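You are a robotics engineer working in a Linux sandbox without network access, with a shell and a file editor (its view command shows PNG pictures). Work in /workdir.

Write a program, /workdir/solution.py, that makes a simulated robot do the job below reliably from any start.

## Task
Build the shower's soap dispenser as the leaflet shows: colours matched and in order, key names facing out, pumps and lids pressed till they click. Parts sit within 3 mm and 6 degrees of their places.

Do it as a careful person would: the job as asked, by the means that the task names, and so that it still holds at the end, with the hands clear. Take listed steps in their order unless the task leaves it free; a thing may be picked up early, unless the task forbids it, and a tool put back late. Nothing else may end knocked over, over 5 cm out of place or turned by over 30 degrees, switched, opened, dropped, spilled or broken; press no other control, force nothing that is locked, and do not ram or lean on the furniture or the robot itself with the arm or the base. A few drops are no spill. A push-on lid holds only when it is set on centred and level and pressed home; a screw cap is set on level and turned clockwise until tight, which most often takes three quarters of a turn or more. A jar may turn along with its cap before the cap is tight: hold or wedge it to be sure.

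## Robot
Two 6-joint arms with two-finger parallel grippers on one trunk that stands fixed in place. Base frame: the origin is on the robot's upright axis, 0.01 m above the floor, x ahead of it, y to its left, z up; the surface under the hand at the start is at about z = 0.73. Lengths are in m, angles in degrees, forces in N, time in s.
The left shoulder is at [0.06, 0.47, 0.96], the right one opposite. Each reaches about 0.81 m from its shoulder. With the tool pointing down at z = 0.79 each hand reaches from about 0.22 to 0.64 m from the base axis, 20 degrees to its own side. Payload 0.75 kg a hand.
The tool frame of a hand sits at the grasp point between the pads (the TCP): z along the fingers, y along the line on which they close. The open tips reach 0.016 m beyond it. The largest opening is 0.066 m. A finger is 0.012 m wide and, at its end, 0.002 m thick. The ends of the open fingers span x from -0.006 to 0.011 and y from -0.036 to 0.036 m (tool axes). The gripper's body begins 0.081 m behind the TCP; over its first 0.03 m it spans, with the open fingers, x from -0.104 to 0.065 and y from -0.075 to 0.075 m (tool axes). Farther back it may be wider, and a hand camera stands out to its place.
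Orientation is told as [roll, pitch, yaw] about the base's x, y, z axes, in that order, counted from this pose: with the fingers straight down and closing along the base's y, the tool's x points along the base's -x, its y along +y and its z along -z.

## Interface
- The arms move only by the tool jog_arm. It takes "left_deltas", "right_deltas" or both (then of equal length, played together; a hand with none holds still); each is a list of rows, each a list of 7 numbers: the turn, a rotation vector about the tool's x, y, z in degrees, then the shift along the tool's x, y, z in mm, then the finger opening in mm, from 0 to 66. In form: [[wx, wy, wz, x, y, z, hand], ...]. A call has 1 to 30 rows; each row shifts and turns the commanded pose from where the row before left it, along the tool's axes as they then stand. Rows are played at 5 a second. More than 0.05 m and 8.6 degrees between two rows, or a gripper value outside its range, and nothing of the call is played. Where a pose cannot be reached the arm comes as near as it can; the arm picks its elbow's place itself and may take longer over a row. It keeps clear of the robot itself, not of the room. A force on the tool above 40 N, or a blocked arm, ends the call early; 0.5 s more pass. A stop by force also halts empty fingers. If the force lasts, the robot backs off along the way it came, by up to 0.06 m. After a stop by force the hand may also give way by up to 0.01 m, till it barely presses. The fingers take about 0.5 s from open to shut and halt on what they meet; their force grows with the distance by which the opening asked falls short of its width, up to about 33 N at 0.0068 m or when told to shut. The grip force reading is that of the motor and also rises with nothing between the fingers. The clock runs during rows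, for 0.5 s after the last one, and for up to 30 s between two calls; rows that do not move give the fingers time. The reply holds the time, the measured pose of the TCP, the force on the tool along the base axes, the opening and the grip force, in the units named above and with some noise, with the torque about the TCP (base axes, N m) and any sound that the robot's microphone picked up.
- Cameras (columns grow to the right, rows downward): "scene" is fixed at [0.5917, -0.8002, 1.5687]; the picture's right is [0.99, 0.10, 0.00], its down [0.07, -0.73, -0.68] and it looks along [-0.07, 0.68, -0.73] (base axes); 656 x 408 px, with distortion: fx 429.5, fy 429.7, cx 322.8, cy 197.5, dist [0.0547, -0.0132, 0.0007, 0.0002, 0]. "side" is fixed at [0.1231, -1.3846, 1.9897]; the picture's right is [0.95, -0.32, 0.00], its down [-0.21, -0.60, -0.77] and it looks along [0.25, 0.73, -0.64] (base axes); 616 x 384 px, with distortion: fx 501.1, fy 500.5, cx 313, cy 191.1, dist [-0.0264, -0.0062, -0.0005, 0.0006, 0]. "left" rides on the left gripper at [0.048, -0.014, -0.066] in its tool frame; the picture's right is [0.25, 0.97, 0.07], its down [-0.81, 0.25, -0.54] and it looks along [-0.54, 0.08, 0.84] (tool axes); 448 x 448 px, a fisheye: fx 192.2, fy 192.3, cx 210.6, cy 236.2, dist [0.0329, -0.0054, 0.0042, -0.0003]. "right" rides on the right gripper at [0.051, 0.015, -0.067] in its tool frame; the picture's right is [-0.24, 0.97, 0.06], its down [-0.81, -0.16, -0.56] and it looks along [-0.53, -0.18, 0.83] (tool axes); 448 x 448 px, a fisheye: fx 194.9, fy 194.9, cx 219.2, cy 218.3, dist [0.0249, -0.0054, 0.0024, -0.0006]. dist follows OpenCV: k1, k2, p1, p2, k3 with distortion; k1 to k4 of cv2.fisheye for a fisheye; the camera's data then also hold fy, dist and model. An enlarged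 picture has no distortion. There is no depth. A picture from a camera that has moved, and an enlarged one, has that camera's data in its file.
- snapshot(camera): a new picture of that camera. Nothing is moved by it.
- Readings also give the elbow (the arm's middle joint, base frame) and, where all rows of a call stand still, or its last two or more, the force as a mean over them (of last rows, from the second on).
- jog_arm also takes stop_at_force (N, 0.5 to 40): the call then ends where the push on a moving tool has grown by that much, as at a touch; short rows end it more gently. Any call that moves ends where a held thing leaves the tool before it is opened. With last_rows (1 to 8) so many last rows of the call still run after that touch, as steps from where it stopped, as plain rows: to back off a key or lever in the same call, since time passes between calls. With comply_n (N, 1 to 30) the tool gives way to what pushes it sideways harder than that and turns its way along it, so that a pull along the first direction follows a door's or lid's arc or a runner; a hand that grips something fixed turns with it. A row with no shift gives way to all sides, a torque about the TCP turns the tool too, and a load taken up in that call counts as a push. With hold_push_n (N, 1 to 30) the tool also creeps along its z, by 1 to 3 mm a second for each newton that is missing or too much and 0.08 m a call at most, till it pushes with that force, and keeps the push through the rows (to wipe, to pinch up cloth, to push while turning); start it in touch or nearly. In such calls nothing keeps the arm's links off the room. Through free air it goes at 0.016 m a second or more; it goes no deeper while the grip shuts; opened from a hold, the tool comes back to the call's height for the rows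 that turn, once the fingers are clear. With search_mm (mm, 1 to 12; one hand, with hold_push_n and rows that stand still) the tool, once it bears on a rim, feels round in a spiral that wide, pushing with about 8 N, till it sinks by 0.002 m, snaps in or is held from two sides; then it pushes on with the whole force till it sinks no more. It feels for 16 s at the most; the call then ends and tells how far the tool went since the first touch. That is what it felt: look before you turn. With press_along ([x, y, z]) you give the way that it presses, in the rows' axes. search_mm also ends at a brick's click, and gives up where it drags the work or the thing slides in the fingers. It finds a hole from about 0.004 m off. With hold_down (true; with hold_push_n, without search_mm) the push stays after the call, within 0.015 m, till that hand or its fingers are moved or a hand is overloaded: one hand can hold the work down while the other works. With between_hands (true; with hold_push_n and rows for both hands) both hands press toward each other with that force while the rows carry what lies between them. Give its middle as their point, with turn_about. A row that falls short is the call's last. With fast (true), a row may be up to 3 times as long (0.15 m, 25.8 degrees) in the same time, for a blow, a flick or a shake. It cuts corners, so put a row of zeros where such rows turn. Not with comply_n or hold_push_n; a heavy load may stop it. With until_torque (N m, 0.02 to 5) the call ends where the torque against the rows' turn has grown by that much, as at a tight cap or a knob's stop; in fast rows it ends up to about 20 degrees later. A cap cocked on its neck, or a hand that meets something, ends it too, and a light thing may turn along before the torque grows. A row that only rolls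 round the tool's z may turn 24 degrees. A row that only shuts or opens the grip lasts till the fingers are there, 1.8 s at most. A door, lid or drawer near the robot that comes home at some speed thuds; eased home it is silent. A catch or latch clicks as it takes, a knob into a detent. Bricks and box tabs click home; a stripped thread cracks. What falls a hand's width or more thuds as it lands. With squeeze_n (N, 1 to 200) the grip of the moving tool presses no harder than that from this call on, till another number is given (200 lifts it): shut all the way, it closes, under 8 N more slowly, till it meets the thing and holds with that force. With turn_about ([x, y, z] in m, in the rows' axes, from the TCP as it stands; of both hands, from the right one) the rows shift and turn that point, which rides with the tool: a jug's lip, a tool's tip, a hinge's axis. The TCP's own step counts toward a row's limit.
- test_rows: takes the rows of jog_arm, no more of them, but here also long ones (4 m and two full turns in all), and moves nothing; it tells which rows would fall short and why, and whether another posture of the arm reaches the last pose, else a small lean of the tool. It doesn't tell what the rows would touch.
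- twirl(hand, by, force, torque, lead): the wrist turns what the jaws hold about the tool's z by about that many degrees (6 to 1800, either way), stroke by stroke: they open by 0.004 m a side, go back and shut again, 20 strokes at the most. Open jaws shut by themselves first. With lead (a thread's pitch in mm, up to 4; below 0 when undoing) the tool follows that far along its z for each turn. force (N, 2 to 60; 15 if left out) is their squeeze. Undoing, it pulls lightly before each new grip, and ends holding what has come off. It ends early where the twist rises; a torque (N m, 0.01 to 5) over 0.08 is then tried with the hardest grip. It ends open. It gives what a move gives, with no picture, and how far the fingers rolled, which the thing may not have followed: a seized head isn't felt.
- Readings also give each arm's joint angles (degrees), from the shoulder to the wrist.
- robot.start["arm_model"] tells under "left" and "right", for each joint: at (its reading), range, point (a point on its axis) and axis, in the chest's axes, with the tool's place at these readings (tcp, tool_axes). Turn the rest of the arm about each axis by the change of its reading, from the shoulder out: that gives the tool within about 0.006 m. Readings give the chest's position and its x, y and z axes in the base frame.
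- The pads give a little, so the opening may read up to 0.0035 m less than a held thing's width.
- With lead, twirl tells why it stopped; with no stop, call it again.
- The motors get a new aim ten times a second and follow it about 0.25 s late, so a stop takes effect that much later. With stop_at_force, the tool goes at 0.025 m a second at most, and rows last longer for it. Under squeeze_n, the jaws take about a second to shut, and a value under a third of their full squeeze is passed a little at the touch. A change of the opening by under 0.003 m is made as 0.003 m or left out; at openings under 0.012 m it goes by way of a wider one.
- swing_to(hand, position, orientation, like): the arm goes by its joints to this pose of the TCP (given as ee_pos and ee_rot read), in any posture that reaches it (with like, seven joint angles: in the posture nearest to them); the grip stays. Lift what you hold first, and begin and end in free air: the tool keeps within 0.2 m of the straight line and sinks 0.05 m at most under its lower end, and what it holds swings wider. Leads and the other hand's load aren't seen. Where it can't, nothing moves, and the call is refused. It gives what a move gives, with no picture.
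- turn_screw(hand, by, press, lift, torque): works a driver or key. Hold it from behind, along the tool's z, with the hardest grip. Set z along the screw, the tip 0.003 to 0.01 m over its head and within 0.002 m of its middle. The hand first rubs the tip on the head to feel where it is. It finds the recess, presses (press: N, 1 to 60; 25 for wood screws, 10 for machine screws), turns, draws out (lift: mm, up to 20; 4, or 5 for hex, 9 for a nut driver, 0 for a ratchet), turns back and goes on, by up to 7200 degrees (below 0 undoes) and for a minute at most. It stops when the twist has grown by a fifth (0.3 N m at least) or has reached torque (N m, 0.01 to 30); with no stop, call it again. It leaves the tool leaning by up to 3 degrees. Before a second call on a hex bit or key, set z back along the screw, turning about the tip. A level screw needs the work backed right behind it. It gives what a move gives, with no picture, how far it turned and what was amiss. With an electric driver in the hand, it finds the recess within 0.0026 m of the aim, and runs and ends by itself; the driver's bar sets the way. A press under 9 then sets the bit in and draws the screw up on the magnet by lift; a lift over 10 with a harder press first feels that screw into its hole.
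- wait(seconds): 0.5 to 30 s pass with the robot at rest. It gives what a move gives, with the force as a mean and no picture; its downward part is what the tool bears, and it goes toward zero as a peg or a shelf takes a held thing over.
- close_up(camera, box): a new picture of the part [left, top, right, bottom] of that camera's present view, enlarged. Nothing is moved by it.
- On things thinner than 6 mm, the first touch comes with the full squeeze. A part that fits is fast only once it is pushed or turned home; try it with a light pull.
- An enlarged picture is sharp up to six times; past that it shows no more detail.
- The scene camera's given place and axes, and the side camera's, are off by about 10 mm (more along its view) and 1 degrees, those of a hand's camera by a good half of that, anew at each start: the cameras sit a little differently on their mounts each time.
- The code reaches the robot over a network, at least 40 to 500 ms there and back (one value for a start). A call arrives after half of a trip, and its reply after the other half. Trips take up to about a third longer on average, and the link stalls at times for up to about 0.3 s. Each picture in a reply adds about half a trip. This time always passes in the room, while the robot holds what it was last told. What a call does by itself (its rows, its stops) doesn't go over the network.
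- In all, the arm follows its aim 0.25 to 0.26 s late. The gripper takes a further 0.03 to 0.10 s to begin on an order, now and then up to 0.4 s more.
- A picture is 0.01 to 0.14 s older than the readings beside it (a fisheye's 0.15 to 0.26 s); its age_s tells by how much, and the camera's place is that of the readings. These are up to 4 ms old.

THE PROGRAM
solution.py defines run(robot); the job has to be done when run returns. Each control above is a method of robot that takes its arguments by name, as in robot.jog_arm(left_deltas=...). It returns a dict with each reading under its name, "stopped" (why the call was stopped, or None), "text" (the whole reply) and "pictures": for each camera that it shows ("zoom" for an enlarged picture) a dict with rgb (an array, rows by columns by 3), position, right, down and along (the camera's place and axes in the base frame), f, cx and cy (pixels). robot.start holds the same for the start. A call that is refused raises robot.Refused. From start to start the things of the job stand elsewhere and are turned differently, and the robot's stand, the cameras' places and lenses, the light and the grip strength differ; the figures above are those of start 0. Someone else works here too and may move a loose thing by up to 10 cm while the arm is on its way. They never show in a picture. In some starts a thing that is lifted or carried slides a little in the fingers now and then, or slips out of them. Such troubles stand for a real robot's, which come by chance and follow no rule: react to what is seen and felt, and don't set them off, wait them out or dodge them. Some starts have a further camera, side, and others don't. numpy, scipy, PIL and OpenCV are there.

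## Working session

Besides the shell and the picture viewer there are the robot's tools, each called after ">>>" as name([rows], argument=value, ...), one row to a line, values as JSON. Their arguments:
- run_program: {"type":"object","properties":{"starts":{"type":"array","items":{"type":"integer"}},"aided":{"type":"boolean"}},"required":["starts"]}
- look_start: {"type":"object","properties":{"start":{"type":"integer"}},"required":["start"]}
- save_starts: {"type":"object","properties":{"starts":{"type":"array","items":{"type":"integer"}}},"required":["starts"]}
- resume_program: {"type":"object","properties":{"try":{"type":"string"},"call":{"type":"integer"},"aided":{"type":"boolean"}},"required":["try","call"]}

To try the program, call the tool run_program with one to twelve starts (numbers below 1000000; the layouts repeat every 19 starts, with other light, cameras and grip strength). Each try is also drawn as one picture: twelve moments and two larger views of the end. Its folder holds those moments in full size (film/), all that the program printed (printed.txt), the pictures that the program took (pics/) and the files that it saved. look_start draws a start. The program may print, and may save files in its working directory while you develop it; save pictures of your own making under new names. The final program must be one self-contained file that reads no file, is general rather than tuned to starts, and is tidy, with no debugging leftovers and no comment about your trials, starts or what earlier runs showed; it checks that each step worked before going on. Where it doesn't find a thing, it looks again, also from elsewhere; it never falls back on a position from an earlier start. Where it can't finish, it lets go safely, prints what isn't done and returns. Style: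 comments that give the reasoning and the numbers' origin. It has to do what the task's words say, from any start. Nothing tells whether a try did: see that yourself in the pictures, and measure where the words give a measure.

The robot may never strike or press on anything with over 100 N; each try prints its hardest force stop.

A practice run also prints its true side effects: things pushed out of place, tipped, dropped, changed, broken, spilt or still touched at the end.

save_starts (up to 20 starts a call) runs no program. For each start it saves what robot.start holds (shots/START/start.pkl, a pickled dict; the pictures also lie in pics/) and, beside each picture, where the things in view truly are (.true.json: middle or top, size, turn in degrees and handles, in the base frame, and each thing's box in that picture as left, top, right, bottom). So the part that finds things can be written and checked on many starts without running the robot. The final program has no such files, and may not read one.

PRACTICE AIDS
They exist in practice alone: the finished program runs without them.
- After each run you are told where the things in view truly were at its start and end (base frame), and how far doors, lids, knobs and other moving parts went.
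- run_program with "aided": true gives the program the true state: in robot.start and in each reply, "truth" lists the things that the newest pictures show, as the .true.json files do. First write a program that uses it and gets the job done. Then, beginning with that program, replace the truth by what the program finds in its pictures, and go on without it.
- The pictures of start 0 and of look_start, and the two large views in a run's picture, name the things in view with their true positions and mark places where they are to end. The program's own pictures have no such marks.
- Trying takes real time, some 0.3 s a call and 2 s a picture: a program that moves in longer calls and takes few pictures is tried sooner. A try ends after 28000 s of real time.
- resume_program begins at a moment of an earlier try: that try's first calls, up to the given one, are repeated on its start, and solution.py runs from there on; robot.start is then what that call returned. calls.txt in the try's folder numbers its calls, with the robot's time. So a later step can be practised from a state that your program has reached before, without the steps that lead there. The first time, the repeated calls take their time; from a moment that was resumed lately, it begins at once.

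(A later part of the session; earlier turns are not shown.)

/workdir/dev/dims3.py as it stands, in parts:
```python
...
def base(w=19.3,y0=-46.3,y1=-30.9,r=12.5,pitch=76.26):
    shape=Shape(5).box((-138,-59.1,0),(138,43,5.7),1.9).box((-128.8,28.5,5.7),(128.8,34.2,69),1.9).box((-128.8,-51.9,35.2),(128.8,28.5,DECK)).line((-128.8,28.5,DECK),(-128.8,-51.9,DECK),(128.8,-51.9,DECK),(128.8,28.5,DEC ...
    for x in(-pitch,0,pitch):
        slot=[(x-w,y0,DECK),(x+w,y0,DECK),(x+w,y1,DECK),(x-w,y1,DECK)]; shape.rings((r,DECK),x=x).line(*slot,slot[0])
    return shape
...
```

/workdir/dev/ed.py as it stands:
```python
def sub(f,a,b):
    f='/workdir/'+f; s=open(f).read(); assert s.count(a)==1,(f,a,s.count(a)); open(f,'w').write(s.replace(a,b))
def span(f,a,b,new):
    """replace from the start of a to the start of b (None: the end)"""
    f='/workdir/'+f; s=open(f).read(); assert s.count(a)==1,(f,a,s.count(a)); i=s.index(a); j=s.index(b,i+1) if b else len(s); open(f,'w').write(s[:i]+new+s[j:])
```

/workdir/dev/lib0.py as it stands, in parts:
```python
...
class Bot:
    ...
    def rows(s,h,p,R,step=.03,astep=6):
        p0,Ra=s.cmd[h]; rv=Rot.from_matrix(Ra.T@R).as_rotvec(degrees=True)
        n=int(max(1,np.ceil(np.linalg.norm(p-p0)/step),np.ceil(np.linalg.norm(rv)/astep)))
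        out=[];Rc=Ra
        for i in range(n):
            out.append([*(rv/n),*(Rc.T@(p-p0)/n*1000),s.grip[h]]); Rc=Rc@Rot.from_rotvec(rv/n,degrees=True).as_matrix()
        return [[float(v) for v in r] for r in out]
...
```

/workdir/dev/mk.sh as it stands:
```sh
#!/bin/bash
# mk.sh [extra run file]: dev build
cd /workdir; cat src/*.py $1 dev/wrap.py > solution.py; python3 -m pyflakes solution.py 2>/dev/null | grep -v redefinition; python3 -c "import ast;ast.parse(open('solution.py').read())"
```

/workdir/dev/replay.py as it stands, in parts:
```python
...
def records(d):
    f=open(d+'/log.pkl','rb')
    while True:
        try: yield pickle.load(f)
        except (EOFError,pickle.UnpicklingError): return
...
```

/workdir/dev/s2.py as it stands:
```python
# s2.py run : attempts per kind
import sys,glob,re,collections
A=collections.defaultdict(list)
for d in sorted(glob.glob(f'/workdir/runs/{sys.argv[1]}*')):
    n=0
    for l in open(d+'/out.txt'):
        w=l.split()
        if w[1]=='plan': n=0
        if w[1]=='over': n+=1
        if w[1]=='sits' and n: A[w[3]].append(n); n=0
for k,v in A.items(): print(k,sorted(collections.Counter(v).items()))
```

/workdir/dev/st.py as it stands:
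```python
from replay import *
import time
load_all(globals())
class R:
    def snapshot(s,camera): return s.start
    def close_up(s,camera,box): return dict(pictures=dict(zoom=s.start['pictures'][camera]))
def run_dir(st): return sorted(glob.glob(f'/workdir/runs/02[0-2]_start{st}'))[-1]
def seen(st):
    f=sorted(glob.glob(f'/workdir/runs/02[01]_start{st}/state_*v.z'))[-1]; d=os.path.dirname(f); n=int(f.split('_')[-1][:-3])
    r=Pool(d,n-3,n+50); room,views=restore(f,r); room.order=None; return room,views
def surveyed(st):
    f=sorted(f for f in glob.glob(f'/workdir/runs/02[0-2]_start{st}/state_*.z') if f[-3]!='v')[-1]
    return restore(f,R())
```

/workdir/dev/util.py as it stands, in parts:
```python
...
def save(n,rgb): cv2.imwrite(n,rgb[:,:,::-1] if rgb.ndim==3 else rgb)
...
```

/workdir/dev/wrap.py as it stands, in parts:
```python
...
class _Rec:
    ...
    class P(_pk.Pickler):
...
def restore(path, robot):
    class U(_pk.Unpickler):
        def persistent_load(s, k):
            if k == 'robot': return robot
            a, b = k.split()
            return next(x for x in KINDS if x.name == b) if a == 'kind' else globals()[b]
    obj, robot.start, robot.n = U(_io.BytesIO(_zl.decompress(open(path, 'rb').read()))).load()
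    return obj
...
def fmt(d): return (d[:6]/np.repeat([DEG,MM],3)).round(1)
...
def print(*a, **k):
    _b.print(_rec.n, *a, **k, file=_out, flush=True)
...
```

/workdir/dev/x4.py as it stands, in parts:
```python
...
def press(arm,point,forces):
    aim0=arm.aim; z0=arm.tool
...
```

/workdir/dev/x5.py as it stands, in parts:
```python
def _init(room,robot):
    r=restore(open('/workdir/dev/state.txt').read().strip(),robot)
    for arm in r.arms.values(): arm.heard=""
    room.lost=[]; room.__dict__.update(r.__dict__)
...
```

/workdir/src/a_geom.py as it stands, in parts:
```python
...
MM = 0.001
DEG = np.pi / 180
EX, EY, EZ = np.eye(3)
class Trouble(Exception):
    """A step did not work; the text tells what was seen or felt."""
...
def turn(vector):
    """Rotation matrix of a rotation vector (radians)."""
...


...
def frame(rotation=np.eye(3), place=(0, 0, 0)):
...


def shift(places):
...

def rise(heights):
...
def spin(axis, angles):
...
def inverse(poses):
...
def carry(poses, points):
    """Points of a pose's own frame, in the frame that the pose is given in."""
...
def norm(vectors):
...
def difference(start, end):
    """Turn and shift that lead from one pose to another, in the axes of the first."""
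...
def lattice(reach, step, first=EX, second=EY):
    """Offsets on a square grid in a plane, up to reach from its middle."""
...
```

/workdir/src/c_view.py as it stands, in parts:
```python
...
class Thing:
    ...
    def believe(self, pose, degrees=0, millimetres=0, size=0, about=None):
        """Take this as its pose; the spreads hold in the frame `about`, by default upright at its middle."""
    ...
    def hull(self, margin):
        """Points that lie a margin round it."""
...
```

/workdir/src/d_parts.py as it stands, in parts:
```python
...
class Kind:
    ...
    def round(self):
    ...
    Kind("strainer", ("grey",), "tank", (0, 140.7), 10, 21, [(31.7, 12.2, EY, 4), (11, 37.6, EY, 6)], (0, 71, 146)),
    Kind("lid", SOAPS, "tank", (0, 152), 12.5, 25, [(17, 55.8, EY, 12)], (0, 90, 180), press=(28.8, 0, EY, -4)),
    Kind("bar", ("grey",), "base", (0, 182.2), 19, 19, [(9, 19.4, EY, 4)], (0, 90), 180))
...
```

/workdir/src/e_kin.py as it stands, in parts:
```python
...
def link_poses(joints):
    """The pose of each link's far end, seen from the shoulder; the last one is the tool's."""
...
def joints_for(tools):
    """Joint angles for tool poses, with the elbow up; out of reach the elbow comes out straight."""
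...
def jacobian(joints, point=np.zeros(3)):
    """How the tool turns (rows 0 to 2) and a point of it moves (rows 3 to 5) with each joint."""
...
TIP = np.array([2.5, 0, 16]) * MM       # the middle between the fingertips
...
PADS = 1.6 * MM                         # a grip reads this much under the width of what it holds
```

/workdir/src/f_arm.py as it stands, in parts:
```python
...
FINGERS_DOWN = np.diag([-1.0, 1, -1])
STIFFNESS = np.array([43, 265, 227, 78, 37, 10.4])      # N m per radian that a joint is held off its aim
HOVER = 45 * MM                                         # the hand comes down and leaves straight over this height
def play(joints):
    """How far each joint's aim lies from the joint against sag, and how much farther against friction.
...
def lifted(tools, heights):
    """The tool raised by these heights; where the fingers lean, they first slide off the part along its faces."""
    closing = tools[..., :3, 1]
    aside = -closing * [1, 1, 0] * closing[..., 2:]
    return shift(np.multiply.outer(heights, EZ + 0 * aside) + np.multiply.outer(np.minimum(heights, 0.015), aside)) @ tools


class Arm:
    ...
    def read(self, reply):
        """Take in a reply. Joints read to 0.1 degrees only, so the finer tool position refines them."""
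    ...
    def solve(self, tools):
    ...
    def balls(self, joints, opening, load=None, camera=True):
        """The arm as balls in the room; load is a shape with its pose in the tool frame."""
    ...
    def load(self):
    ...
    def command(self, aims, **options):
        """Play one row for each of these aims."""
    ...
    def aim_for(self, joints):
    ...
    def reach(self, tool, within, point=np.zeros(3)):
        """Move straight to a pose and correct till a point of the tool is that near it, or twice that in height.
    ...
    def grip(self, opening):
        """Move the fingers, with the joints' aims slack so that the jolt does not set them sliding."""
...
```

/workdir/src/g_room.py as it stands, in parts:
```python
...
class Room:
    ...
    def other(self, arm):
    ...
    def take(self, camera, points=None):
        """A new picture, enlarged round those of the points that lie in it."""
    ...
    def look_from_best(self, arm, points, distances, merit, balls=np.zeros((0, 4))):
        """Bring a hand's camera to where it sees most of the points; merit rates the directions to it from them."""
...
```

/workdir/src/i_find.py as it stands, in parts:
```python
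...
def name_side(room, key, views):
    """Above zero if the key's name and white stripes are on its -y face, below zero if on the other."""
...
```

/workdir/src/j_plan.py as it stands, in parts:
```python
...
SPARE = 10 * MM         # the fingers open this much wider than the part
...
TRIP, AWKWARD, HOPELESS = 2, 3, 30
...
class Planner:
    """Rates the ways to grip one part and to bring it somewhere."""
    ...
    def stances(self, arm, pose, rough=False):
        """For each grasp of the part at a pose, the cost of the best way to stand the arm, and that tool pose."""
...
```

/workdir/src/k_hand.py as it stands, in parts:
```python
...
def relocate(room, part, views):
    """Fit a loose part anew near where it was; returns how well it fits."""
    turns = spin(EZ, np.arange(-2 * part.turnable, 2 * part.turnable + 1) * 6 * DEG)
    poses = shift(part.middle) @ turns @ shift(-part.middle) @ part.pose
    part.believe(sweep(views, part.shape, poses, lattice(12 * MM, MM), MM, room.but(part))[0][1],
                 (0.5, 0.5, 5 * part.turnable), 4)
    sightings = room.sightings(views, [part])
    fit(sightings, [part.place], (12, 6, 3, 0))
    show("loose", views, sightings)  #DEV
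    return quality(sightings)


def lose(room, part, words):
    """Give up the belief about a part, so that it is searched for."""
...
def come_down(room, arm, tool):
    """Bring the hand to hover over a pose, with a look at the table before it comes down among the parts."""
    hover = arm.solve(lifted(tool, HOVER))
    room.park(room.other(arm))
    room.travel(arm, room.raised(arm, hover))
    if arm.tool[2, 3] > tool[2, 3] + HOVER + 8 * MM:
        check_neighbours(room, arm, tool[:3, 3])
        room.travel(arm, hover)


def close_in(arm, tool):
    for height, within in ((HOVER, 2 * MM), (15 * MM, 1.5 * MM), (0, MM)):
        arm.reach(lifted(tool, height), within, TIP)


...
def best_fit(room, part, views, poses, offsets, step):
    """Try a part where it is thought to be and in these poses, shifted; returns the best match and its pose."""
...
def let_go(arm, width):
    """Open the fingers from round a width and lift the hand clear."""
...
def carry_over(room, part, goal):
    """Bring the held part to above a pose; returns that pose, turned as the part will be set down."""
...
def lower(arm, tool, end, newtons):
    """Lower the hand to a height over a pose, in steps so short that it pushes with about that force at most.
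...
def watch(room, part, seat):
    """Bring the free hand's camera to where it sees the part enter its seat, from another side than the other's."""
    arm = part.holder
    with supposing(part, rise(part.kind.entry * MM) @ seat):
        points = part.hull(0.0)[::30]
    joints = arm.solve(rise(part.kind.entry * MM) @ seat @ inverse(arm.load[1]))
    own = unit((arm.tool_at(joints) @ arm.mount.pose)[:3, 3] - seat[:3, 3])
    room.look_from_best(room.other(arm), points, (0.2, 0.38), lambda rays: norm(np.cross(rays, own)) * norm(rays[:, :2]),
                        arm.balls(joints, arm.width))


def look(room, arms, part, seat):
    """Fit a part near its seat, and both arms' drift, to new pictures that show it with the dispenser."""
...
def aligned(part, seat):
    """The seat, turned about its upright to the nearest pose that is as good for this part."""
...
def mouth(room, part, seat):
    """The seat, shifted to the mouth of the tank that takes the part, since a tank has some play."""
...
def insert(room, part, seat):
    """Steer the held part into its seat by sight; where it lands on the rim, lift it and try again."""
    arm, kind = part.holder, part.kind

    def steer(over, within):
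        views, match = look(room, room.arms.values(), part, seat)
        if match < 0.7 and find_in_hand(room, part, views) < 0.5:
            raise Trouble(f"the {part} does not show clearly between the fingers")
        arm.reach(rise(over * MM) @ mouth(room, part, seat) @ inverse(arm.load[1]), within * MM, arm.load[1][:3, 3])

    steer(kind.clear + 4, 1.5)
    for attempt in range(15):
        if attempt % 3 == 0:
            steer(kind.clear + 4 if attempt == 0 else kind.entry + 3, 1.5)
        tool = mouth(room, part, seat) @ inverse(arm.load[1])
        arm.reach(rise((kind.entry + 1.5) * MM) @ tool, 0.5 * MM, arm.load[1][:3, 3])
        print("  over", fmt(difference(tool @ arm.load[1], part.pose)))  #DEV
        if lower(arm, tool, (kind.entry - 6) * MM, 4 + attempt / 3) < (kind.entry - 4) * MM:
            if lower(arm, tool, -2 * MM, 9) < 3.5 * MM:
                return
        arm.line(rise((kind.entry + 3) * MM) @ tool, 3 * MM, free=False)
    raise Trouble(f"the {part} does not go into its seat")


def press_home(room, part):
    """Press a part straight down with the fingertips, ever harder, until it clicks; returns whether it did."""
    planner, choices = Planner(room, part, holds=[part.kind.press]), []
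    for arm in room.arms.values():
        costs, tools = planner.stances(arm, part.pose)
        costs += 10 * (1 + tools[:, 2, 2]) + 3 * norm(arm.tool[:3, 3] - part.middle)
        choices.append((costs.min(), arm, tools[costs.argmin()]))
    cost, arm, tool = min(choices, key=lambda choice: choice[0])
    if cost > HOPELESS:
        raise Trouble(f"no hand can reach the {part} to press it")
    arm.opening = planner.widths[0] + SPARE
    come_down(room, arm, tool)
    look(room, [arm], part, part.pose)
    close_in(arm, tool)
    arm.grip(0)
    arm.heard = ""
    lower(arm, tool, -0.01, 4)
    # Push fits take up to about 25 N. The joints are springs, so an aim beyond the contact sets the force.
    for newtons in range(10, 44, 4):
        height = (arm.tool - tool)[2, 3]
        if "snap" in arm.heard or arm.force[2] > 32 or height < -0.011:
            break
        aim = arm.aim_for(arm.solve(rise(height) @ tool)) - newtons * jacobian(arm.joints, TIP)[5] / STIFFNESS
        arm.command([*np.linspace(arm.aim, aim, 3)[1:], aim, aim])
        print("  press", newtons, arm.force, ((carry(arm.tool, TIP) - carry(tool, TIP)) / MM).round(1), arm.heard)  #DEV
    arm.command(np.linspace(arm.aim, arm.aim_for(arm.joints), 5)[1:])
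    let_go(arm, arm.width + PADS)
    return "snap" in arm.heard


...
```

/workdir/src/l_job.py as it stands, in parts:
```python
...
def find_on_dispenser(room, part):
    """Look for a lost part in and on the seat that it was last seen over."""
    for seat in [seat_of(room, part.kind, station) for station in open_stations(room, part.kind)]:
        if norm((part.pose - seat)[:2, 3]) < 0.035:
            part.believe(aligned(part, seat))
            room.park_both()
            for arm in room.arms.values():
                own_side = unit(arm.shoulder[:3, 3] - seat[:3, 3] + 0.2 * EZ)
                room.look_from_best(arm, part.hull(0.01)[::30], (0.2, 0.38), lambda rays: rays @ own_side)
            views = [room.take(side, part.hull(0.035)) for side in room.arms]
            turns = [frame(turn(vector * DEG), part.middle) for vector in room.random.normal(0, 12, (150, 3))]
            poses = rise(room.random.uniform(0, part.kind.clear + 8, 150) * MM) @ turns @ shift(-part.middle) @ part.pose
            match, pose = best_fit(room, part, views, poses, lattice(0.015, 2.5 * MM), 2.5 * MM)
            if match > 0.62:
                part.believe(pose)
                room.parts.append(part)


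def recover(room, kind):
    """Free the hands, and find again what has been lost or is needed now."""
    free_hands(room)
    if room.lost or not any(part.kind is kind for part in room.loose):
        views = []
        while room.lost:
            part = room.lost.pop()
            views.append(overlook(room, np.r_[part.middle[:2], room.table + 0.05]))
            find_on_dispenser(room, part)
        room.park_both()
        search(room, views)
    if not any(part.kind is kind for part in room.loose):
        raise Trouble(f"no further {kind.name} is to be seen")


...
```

```bash
cd /workdir && cat > dev/t42.py <<'EOF'
# stiffness from the press calls
from st import *
out=[]
for d in sorted(glob.glob(f'/workdir/runs/{sys.argv[1]}*')):
    want={int(l.split()[0]) for l in open(d+'/out.txt') if l.split()[1:2]==['press']}
    f=min(glob.glob(d+'/state_*.z'),key=lambda f:int(f.split('_')[-1][:-2])); r=R(); room=restore(f,r)
    cmd={s:link_poses(x.aim)[-1] for s,x in room.arms.items()}; rows=[]
    for i,(n,k,rep) in enumerate(records(d)):
        if isinstance(rep,str): continue
        if n=='swing_to': s=k['hand']; cmd[s]=inverse(room.arms[s].shoulder)@frame(Rotation.from_euler('xyz',np.array(k['orientation'])*DEG).as_matrix()@FINGERS_DOWN,k['position'])
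        if n!='jog_arm': continue
        s='left' if 'left_deltas' in k else 'right'; arm=room.arms[s]
        for row in k[s+'_deltas']: cmd[s]=cmd[s]@frame(turn(np.array(row[:3])*DEG),np.array(row[3:6])*MM)
        if i in want:
            rep['text']=''; arm.read(rep); aim=joints_for(cmd[s]); tau=jacobian(arm.reading).T@np.r_[rep[s+'_torque'],arm.force]
            rows.append(np.r_[aim-arm.reading-play(arm.reading)[0],-tau])
    A=np.array(rows); out.append(A)
    P(d[-3:],len(A),[(round(np.polyfit(A[:,j],A[:,6+j],1)[0]),round(np.polyfit(A[:,j],A[:,6+j],1)[1],1),round(np.corrcoef(A[:,j],A[:,6+j])[0,1],2)) for j in (1,2,4)])
A=np.vstack(out); np.save('/tmp/press.npy',A)
for j in (1,2,4):
    o=np.argsort(A[:,j]); P(j,[(round(c[:,j].mean()/DEG,1),round(c[:,6+j].mean(),1)) for c in np.array_split(A[o],10)])
EOF
python3 dev/t42.py 028
```

```text
101 48 [(217, -0.5, 0.96), (185, 0.7, 0.88), (81, 0.2, 0.88)]
102 16 [(210, -0.5, 0.87), (221, -0.7, 0.79), (96, 0.1, 0.96)]
103 13 [(183, 0.9, 0.89), (142, 2.2, 0.73), (128, -0.5, 0.73)]
104 25 [(204, -0.3, 0.97), (195, 0.5, 0.86), (84, 0.1, 0.93)]
105 18 [(229, -1.4, 0.94), (267, -0.7, 0.95), (95, 0.0, 0.94)]
106 20 [(144, 2.1, 0.88), (184, 0.7, 0.8), (86, 0.2, 0.97)]
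107 21 [(221, -0.9, 0.94), (237, -1.3, 0.95), (107, 0.3, 0.96)]
108 22 [(218, -0.7, 0.93), (217, -0.2, 0.92), (98, 0.3, 0.94)]
1 [(1.6, 5.4), (1.9, 6.5), (2.1, 7.3), (2.3, 7.9), (2.5, 8.4), (2.7, 9.4), (2.9, 10.3), (3.3, 11.9), (4.0, 14.7), (5.4, 19.6)]
2 [(0.7, 3.1), (1.0, 3.8), (1.2, 4.7), (1.3, 4.6), (1.5, 5.3), (1.6, 5.5), (1.8, 6.0), (2.1, 8.0), (2.6, 9.4), (3.6, 12.6)]
4 [(-0.7, -1.1), (-0.3, -0.1), (-0.1, -0.1), (0.0, 0.3), (0.2, 0.1), (0.4, 0.9), (0.8, 1.4), (1.1, 2.1), (1.7, 3.1), (3.2, 4.5)]
```

```bash
cd /workdir && python3 dev/s2.py 028; python3 - <<'EOF'
import glob,re
for d in sorted(glob.glob('/workdir/runs/028*')):
    buf=[]
    for l in open(d+'/out.txt'):
        w=l.split()
        if w[1]=='plan': buf=[]
        if w[1]!='TEXT': buf.append(re.sub(r'\[ ','[',re.sub(' +',' ',l)).strip())
        if w[1]=='sits':
            if w[3]=='pump' and sum(' over ' in b for b in buf)>=7: print(d); print('\n'.join(b[:120] for b in buf))
            buf=[]
EOF
```

```text
pump [(1, 15), (2, 8), (3, 1), (4, 1), (6, 1), (10, 1)]
valve [(1, 18), (3, 2), (4, 1)]
key [(1, 15), (2, 3), (3, 1), (4, 2)]
tank [(1, 20), (6, 1)]
strainer [(1, 21)]
lid [(1, 19), (2, 5)]
bar [(1, 6), (3, 1)]
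/workdir/runs/028_start107
163 plan grey pump 6.7 moves 1 left grip 6 [1.9 2.8]
170 grey pump found [0.2 -0.2 0. -0.3 2. -0.1] 0.88
174 grip [-0.2 0. -0.1] [-0.2 -0.3 -0.5 -0.7 -0.4 1.6] -1.7
187 look [0. 0.3 0. -0.3 -0.9 44.5] moved [0. 0.1 -0.2 -0.1 0.5 0. ] [0.85, 0.86] 0.94
190 look [-0.5 0.1 -0. -0.3 -1.3 22.3] moved [0. 0.4 -0.2 0. 0.5 0. ] [0.85, 0.82] 0.93
199 over [0.2 -0.1 0.1 0.1 0.7 18.4]
200 lower [-0.9 0.1 -0.2 0.3 -1.7 15.1] [-9.4 5.4 9.2]
201 lower [-0.9 0.1 -0.2 0.2 -1.8 15.1] [-8.5 5.7 10.2]
208 over [0.4 0.2 0.2 0.6 1.5 17.3]
209 lower [-0.6 0.1 -0.1 -0.3 -1.8 14.9] [-7.2 4.7 6.5]
210 lower [-0.8 -0.2 0.1 -0.4 -1.6 14.8] [-1.7 1.9 7.5]
217 over [-0.1 0.1 0.1 1.3 1.2 18.5]
218 lower [-0.7 -0.1 0.2 0.3 -2.3 15.5] [-7.8 4.2 8.9]
219 lower [-0.8 -0.2 -0.2 -0.2 -2.4 15.4] [-6.7 3.6 7.1]
222 look [1.4 -0.2 -0. 0.1 2.1 19. ] moved [-0.1 -0.9 -0.3 -0. 0.5 -0.2] [0.83, 0.85] 0.91
229 over [0.4 -0.1 -0.2 -0.3 1.4 17.1]
230 lower [-0.5 0.1 -0.1 -0.5 -2.4 16.1] [-8.2 6.5 10.2]
237 over [-0.1 0.2 -0. -0.5 1.3 17.7]
238 lower [-0.9 0.2 0.1 -0.2 -1.6 15. ] [-8. 5.8 10.9]
240 over [0.3 -0.3 0. 0.1 -0.3 18.5]
241 lower [-0.7 -0.2 -0.1 0.5 -2.2 15.7] [-9.2 5.2 9.5]
244 look [1.7 -0.6 0. 1.1 2.1 18.3] moved [-0.1 -2.8 -0.3 -0.4 0.5 -0.3] [0.87, 0.86] 0.92
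251 over [-0.1 -0.2 -0.2 -1.5 0.2 17.6]
252 lower [-0.5 0.2 -0.1 -0.4 -1.2 14.9] [-8.2 4.3 8.2]
259 over [0.2 0.1 0.2 -1. 1. 18. ]
260 lower [-0.6 0.2 -0.2 0.2 -1.4 15.4] [-9. 5. 9.7]
267 over [-0.1 -0. -0.1 -0.7 0.6 17.2]
268 lower [-0.5 0.2 -0.1 -0.1 -1.7 15.2] [-8.5 3.9 8.7]
271 look [0.4 0.1 0. -0.1 0.5 18.8] moved [-0.1 -3.2 -0.3 -0.4 0.5 -0.4] [0.88, 0.85] 0.92
277 over [0.3 0.1 0.2 0.6 -1.5 19.3]
278 lower [-0.1 0.4 0.2 -0.4 0.3 12.4] [1.7 -1.8 3.3]
279 lower [-0.1 0.2 -0.1 -0.3 -0. 11.8] [-3.3 0.8 3.7]
280 lower [-0.4 0.2 0.1 -0.8 -0.9 1.2] [-6.7 5. 8.3]
281 lower [-0.6 -0. -0.3 -0.7 -1. 1.2] [-8.1 5.8 9.6]
285 look [-0.3 0.4 -0. -0.5 -0.6 1.2] moved [-0.1 0.5 0. -0. 0.4 -0. ] [0.87, 0.81] 0.94
285 sits grey pump [-0.3 0.4 -0. -0.5 -0.6 1.2]
```

```bash
cd /workdir && cat > /tmp/e.py <<'EOF'
import sys; sys.path.insert(0,'/workdir/dev')
from ed import *
sub('src/f_arm.py','STIFFNESS = np.array([43, 265, 227, 78, 37, 10.4])      # N m per radian that a joint is held off its aim',
 'STIFFNESS = np.array([43, 215, 205, 78, 90, 10])        # N m per radian that a joint is held off its aim')
sub('src/f_arm.py','''    return shift(np.multiply.outer(heights, EZ + 0 * aside) + np.multiply.outer(np.minimum(heights, 0.015), aside)) @ tools
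''','''    return np.array([shift(height * EZ + min(height, 15 * MM) * aside) @ tools for height in heights])
''')
sub('src/k_hand.py','arm.solve(lifted(tool, HOVER))','arm.solve(lifted(tool, [HOVER])[0])')
sub('src/k_hand.py','''    for height, within in ((HOVER, 2 * MM), (15 * MM, 1.5 * MM), (0, MM)):
        arm.reach(lifted(tool, height), within, TIP)
''','''    """Lower the hand from hovering to a pose, in steps that grow more exact."""
    for pose, within in zip(lifted(tool, [HOVER, 15 * MM, 0]), (2 * MM, 1.5 * MM, MM)):
        arm.reach(pose, within, TIP)
''')
sub('src/k_hand.py','(0.5, 0.5, 5 * part.turnable), 4)','(0.5, 0.5, 5 * part.turnable), (4, 4, 1.2))')
sub('src/k_hand.py','''    room.look_from_best(room.other(arm), points, (0.2, 0.38), lambda rays: norm(np.cross(rays, own)) * norm(rays[:, :2]),
                        arm.balls(joints, arm.width))
''','''
    def merit(rays):
        """Low views show heights best; a key shows its name, and the bar its length, to the front."""
        return norm(np.cross(rays, own)) * (norm(rays[:, :2]) if part.kind.round else 0.3 - rays @ seat[:3, 1])

    room.look_from_best(room.other(arm), points, (0.2, 0.38), merit, arm.balls(joints, arm.width))
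'''.replace('seat[:3, 1]','room.base.pose[:3, 1]'))
sub('src/k_hand.py','''        arm.reach(rise((kind.entry + 1.5) * MM) @ tool, 0.5 * MM, arm.load[1][:3, 3])
''','''        # Sight is true to about a millimetre, so later attempts scatter by that much.
        aimed = shift(room.random.normal(0, min(attempt / 6, 1) * MM, 3) * [1, 1, 0]) @ tool
        arm.reach(rise((kind.entry + 1.5) * MM) @ aimed, 0.5 * MM, arm.load[1][:3, 3])
''')
sub('src/k_hand.py','if lower(arm, tool, (kind.entry - 6) * MM','if lower(arm, aimed, (kind.entry - 6) * MM')
span('src/k_hand.py','def press_home(',None,'''def press(arm, tool, point):
    """From a pose, push a point of the tool straight down, ever harder; returns whether something clicked."""
    arm.heard, rest = "", None
    with contextlib.suppress(Trouble):      # a stop by force ends the push, too
        touch = lower(arm, tool, -0.01, 4)
        # Push fits take up to about 25 N. The joints are springs, so an aim beyond the touch sets the force.
        for newtons in range(10, 36, 3):
            moved = carry(arm.tool, point) - carry(tool, point)
            if "snap" in arm.heard or arm.force[2] > 32 or moved[2] < touch - 5 * MM:
                break
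            # Where the point creeps to one side, the aim goes to the other.
            aim = arm.aim_for(arm.solve(shift(moved * [-1, -1, 1]) @ tool))
            aim -= newtons * jacobian(arm.joints, point)[5] / STIFFNESS
            arm.command([(arm.aim + aim) / 2, aim, aim, aim])
            print("  press", newtons, arm.force, ((carry(arm.tool, point) - carry(tool, point)) / MM).round(1), arm.heard, "held" if arm.held else "tips")  #DEV
        arm.command(np.linspace(arm.aim, arm.aim_for(arm.joints), 5)[1:])
    return "snap" in arm.heard


def press_with_tips(room, part):
    """Press a part that stands in its seat with the fingertips; returns whether it clicked."""
    planner, choices = Planner(room, part, holds=[part.kind.press]), []
    for arm in room.arms.values():
        costs, tools = planner.stances(arm, part.pose)
        # Upright fingers push straightest; chance gives a second go another posture.
        costs += 10 * (1 + tools[:, 2, 2]) + room.random.uniform(0, 1, len(costs))
        choices.append((costs.min(), arm, tools[costs.argmin()]))
    cost, arm, tool = min(choices, key=lambda choice: choice[0])
    if cost > HOPELESS:
        raise Trouble(f"no hand can reach the {part} to press it")
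    # Leaning fingertips touch with their lower corners, which belong over the part's middle or it tips.
    corner = TIP - np.clip(10 * tool[2, 0], -1, 1) * 4 * MM * EX
    tool = tool @ shift(TIP - corner)
    arm.opening = planner.widths[0] + SPARE
    come_down(room, arm, tool)
    look(room, [arm], part, part.pose)
    close_in(arm, tool)
    arm.grip(planner.widths[0] - 4 * MM)
    clicked = press(arm, tool, corner)
    let_go(arm, planner.widths[0])
    return clicked


def search_seat(room, part, views):
    """Search for a part round the seat that it is thought to be in; returns how well it fits where it is found."""
    turns = [frame(turn(vector * DEG), part.middle) for vector in room.random.normal(0, 12, (150, 3))]
    poses = rise(room.random.uniform(0, part.kind.clear + 8, 150) * MM) @ turns @ shift(-part.middle) @ part.pose
    match, pose = best_fit(room, part, views, poses, lattice(0.015, 2.5 * MM), 2.5 * MM)
    part.believe(pose)
    return match


def check_seat(room, part, seat, highest):
    """See that a part sits in its seat, at most so high above it, and a key with its name to the front."""
    part.believe(mouth(room, part, seat), (1.5, 1.5, 1.5 * part.turnable), 1.5)
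    views, match = look(room, room.arms.values(), part, seat)
    part.believe(part.pose)
    if match < 0.7 and search_seat(room, part, views) < 0.55:
        lose(room, part, "does not show in its seat")
    if part.kind.name == "key" and name_side(room, part, views) < -0.25:
        part.believe(part.pose @ spin(EZ, np.pi))
    error = difference(aligned(part, seat), part.pose)
    print("sits", part, fmt(error))  #DEV
    if norm(error[:3]) > 5 * DEG or norm(error[3:5]) > 2.7 * MM or error[5] > highest:
        raise Trouble(f"the {part} sits {norm(error[3:]) / MM:.1f} mm and {norm(error[:3]) / DEG:.0f} degrees off")


def seat_part(room, part, seat):
    """Put the held part into its seat, press it home if it has to click, and check it."""
    arm = part.holder
    watch(room, part, carry_over(room, part, seat))
    insert(room, part, seat)
    home = not part.kind.press or press(arm, mouth(room, part, seat) @ inverse(arm.load[1]), arm.load[1][:3, 3])
    let_go(arm, arm.width + PADS)
    # Before its click a part stands over a millimetre higher.
    check_seat(room, part, seat, (2 if home else 3.5) * MM)
    # The grip slides at about 20 N, which a tight fit outlasts.
    if not (home or press_with_tips(room, part)):
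        check_seat(room, part, seat, 0.4 * MM)
    if part.kind.press:
        part.believe(mouth(room, part, seat))
    if part.kind.name == "tank":    # it may yet lean within its play
        part.believe(part.pose, (0.5, 0.5, 0), (0.5, 0.5, 0))
    part.seated = True
'''.replace('arm.heard, rest = "", None','arm.heard = ""'))
sub('src/d_parts.py','press=(28.8, 0, EY, -4)','press=(28.8, 34, EY, -4)')
span('src/l_job.py','            views = [room.take(side, part.hull(0.035)) for side in room.arms]','\n\ndef recover','''            if search_seat(room, part, [room.take(side, part.hull(0.035)) for side in room.arms]) > 0.62:
                room.parts.append(part)
''')
EOF
python3 /tmp/e.py && dev/mk.sh && grep -n "lifted(" src/*.py; ls runs/028_start101/state_* | sort -t_ -k3 -n | tr '\n' ' '
```

```text
src/f_arm.py:22:def lifted(tools, heights):
src/f_arm.py:192:        path = self.solve(lifted(self.tool, np.linspace(0, HOVER, 7)))
src/j_plan.py:74:        joints = arm.solve(lifted(tools[able], [0, HOVER / 2, HOVER]))
src/k_hand.py:39:    hover = arm.solve(lifted(tool, [HOVER])[0])
src/k_hand.py:49:    for pose, within in zip(lifted(tool, [HOVER, 15 * MM, 0]), (2 * MM, 1.5 * MM, MM)):
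runs/028_start101/state_168.z runs/028_start101/state_226.z runs/028_start101/state_330.z runs/028_start101/state_378.z runs/028_start101/state_440.z runs/028_start101/state_498.z runs/028_start101/state_536.z runs/028_start101/state_576.z runs/028_start101/state_646.z runs/028_start101/state_690.z runs/028_start101/state_731.z runs/028_start101/state_773.z runs/028_start101/state_810.z runs/028_start101/state_843.z runs/028_start101/state_883.z runs/028_start101/state_920.z runs/028_start101/state_960.z runs/028_start101/state_1025.z runs/028_start101/state_1080.z runs/028_start101/state_1133.z runs/028_start101/state_1202.z runs/028_start101/state_1247.z runs/028_start101/state_1332.z runs/028_start101/state_1374.z runs/028_start101/state_1403.z runs/028_start101/state_1406.z runs/028_start101/state_1407.z runs/028_start101/state_1469.z runs/028_start101/state_1499.z runs/028_start101/state_1500.z runs/028_start101/state_1543.z 
```

```bash
cd /workdir && tail -qn1 runs/028*/out.txt; free -m
```

```text
1543 calls 1543 wall 2207 in calls 1768 cpu 214 clock 3059 MB 280
1246 calls 1246 wall 1912 in calls 1477 cpu 200 clock 2656 MB 279
1305 calls 1305 wall 1671 in calls 1418 cpu 133 clock 2537 MB 281
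473 calls 473 wall 933 in calls 526 cpu 173 clock 1036 MB 269
1127 calls 1127 wall 1684 in calls 1238 cpu 204 clock 2220 MB 276
1186 calls 1186 wall 1847 in calls 1413 cpu 200 clock 2491 MB 290
1194 calls 1194 wall 1807 in calls 1379 cpu 192 clock 2404 MB 282
1215 calls 1215 wall 1852 in calls 1396 cpu 218 clock 2443 MB 275
               total        used        free      shared  buff/cache   available
Mem:            3984         340        3018          13         870        3644
Swap:              0           0           0
```

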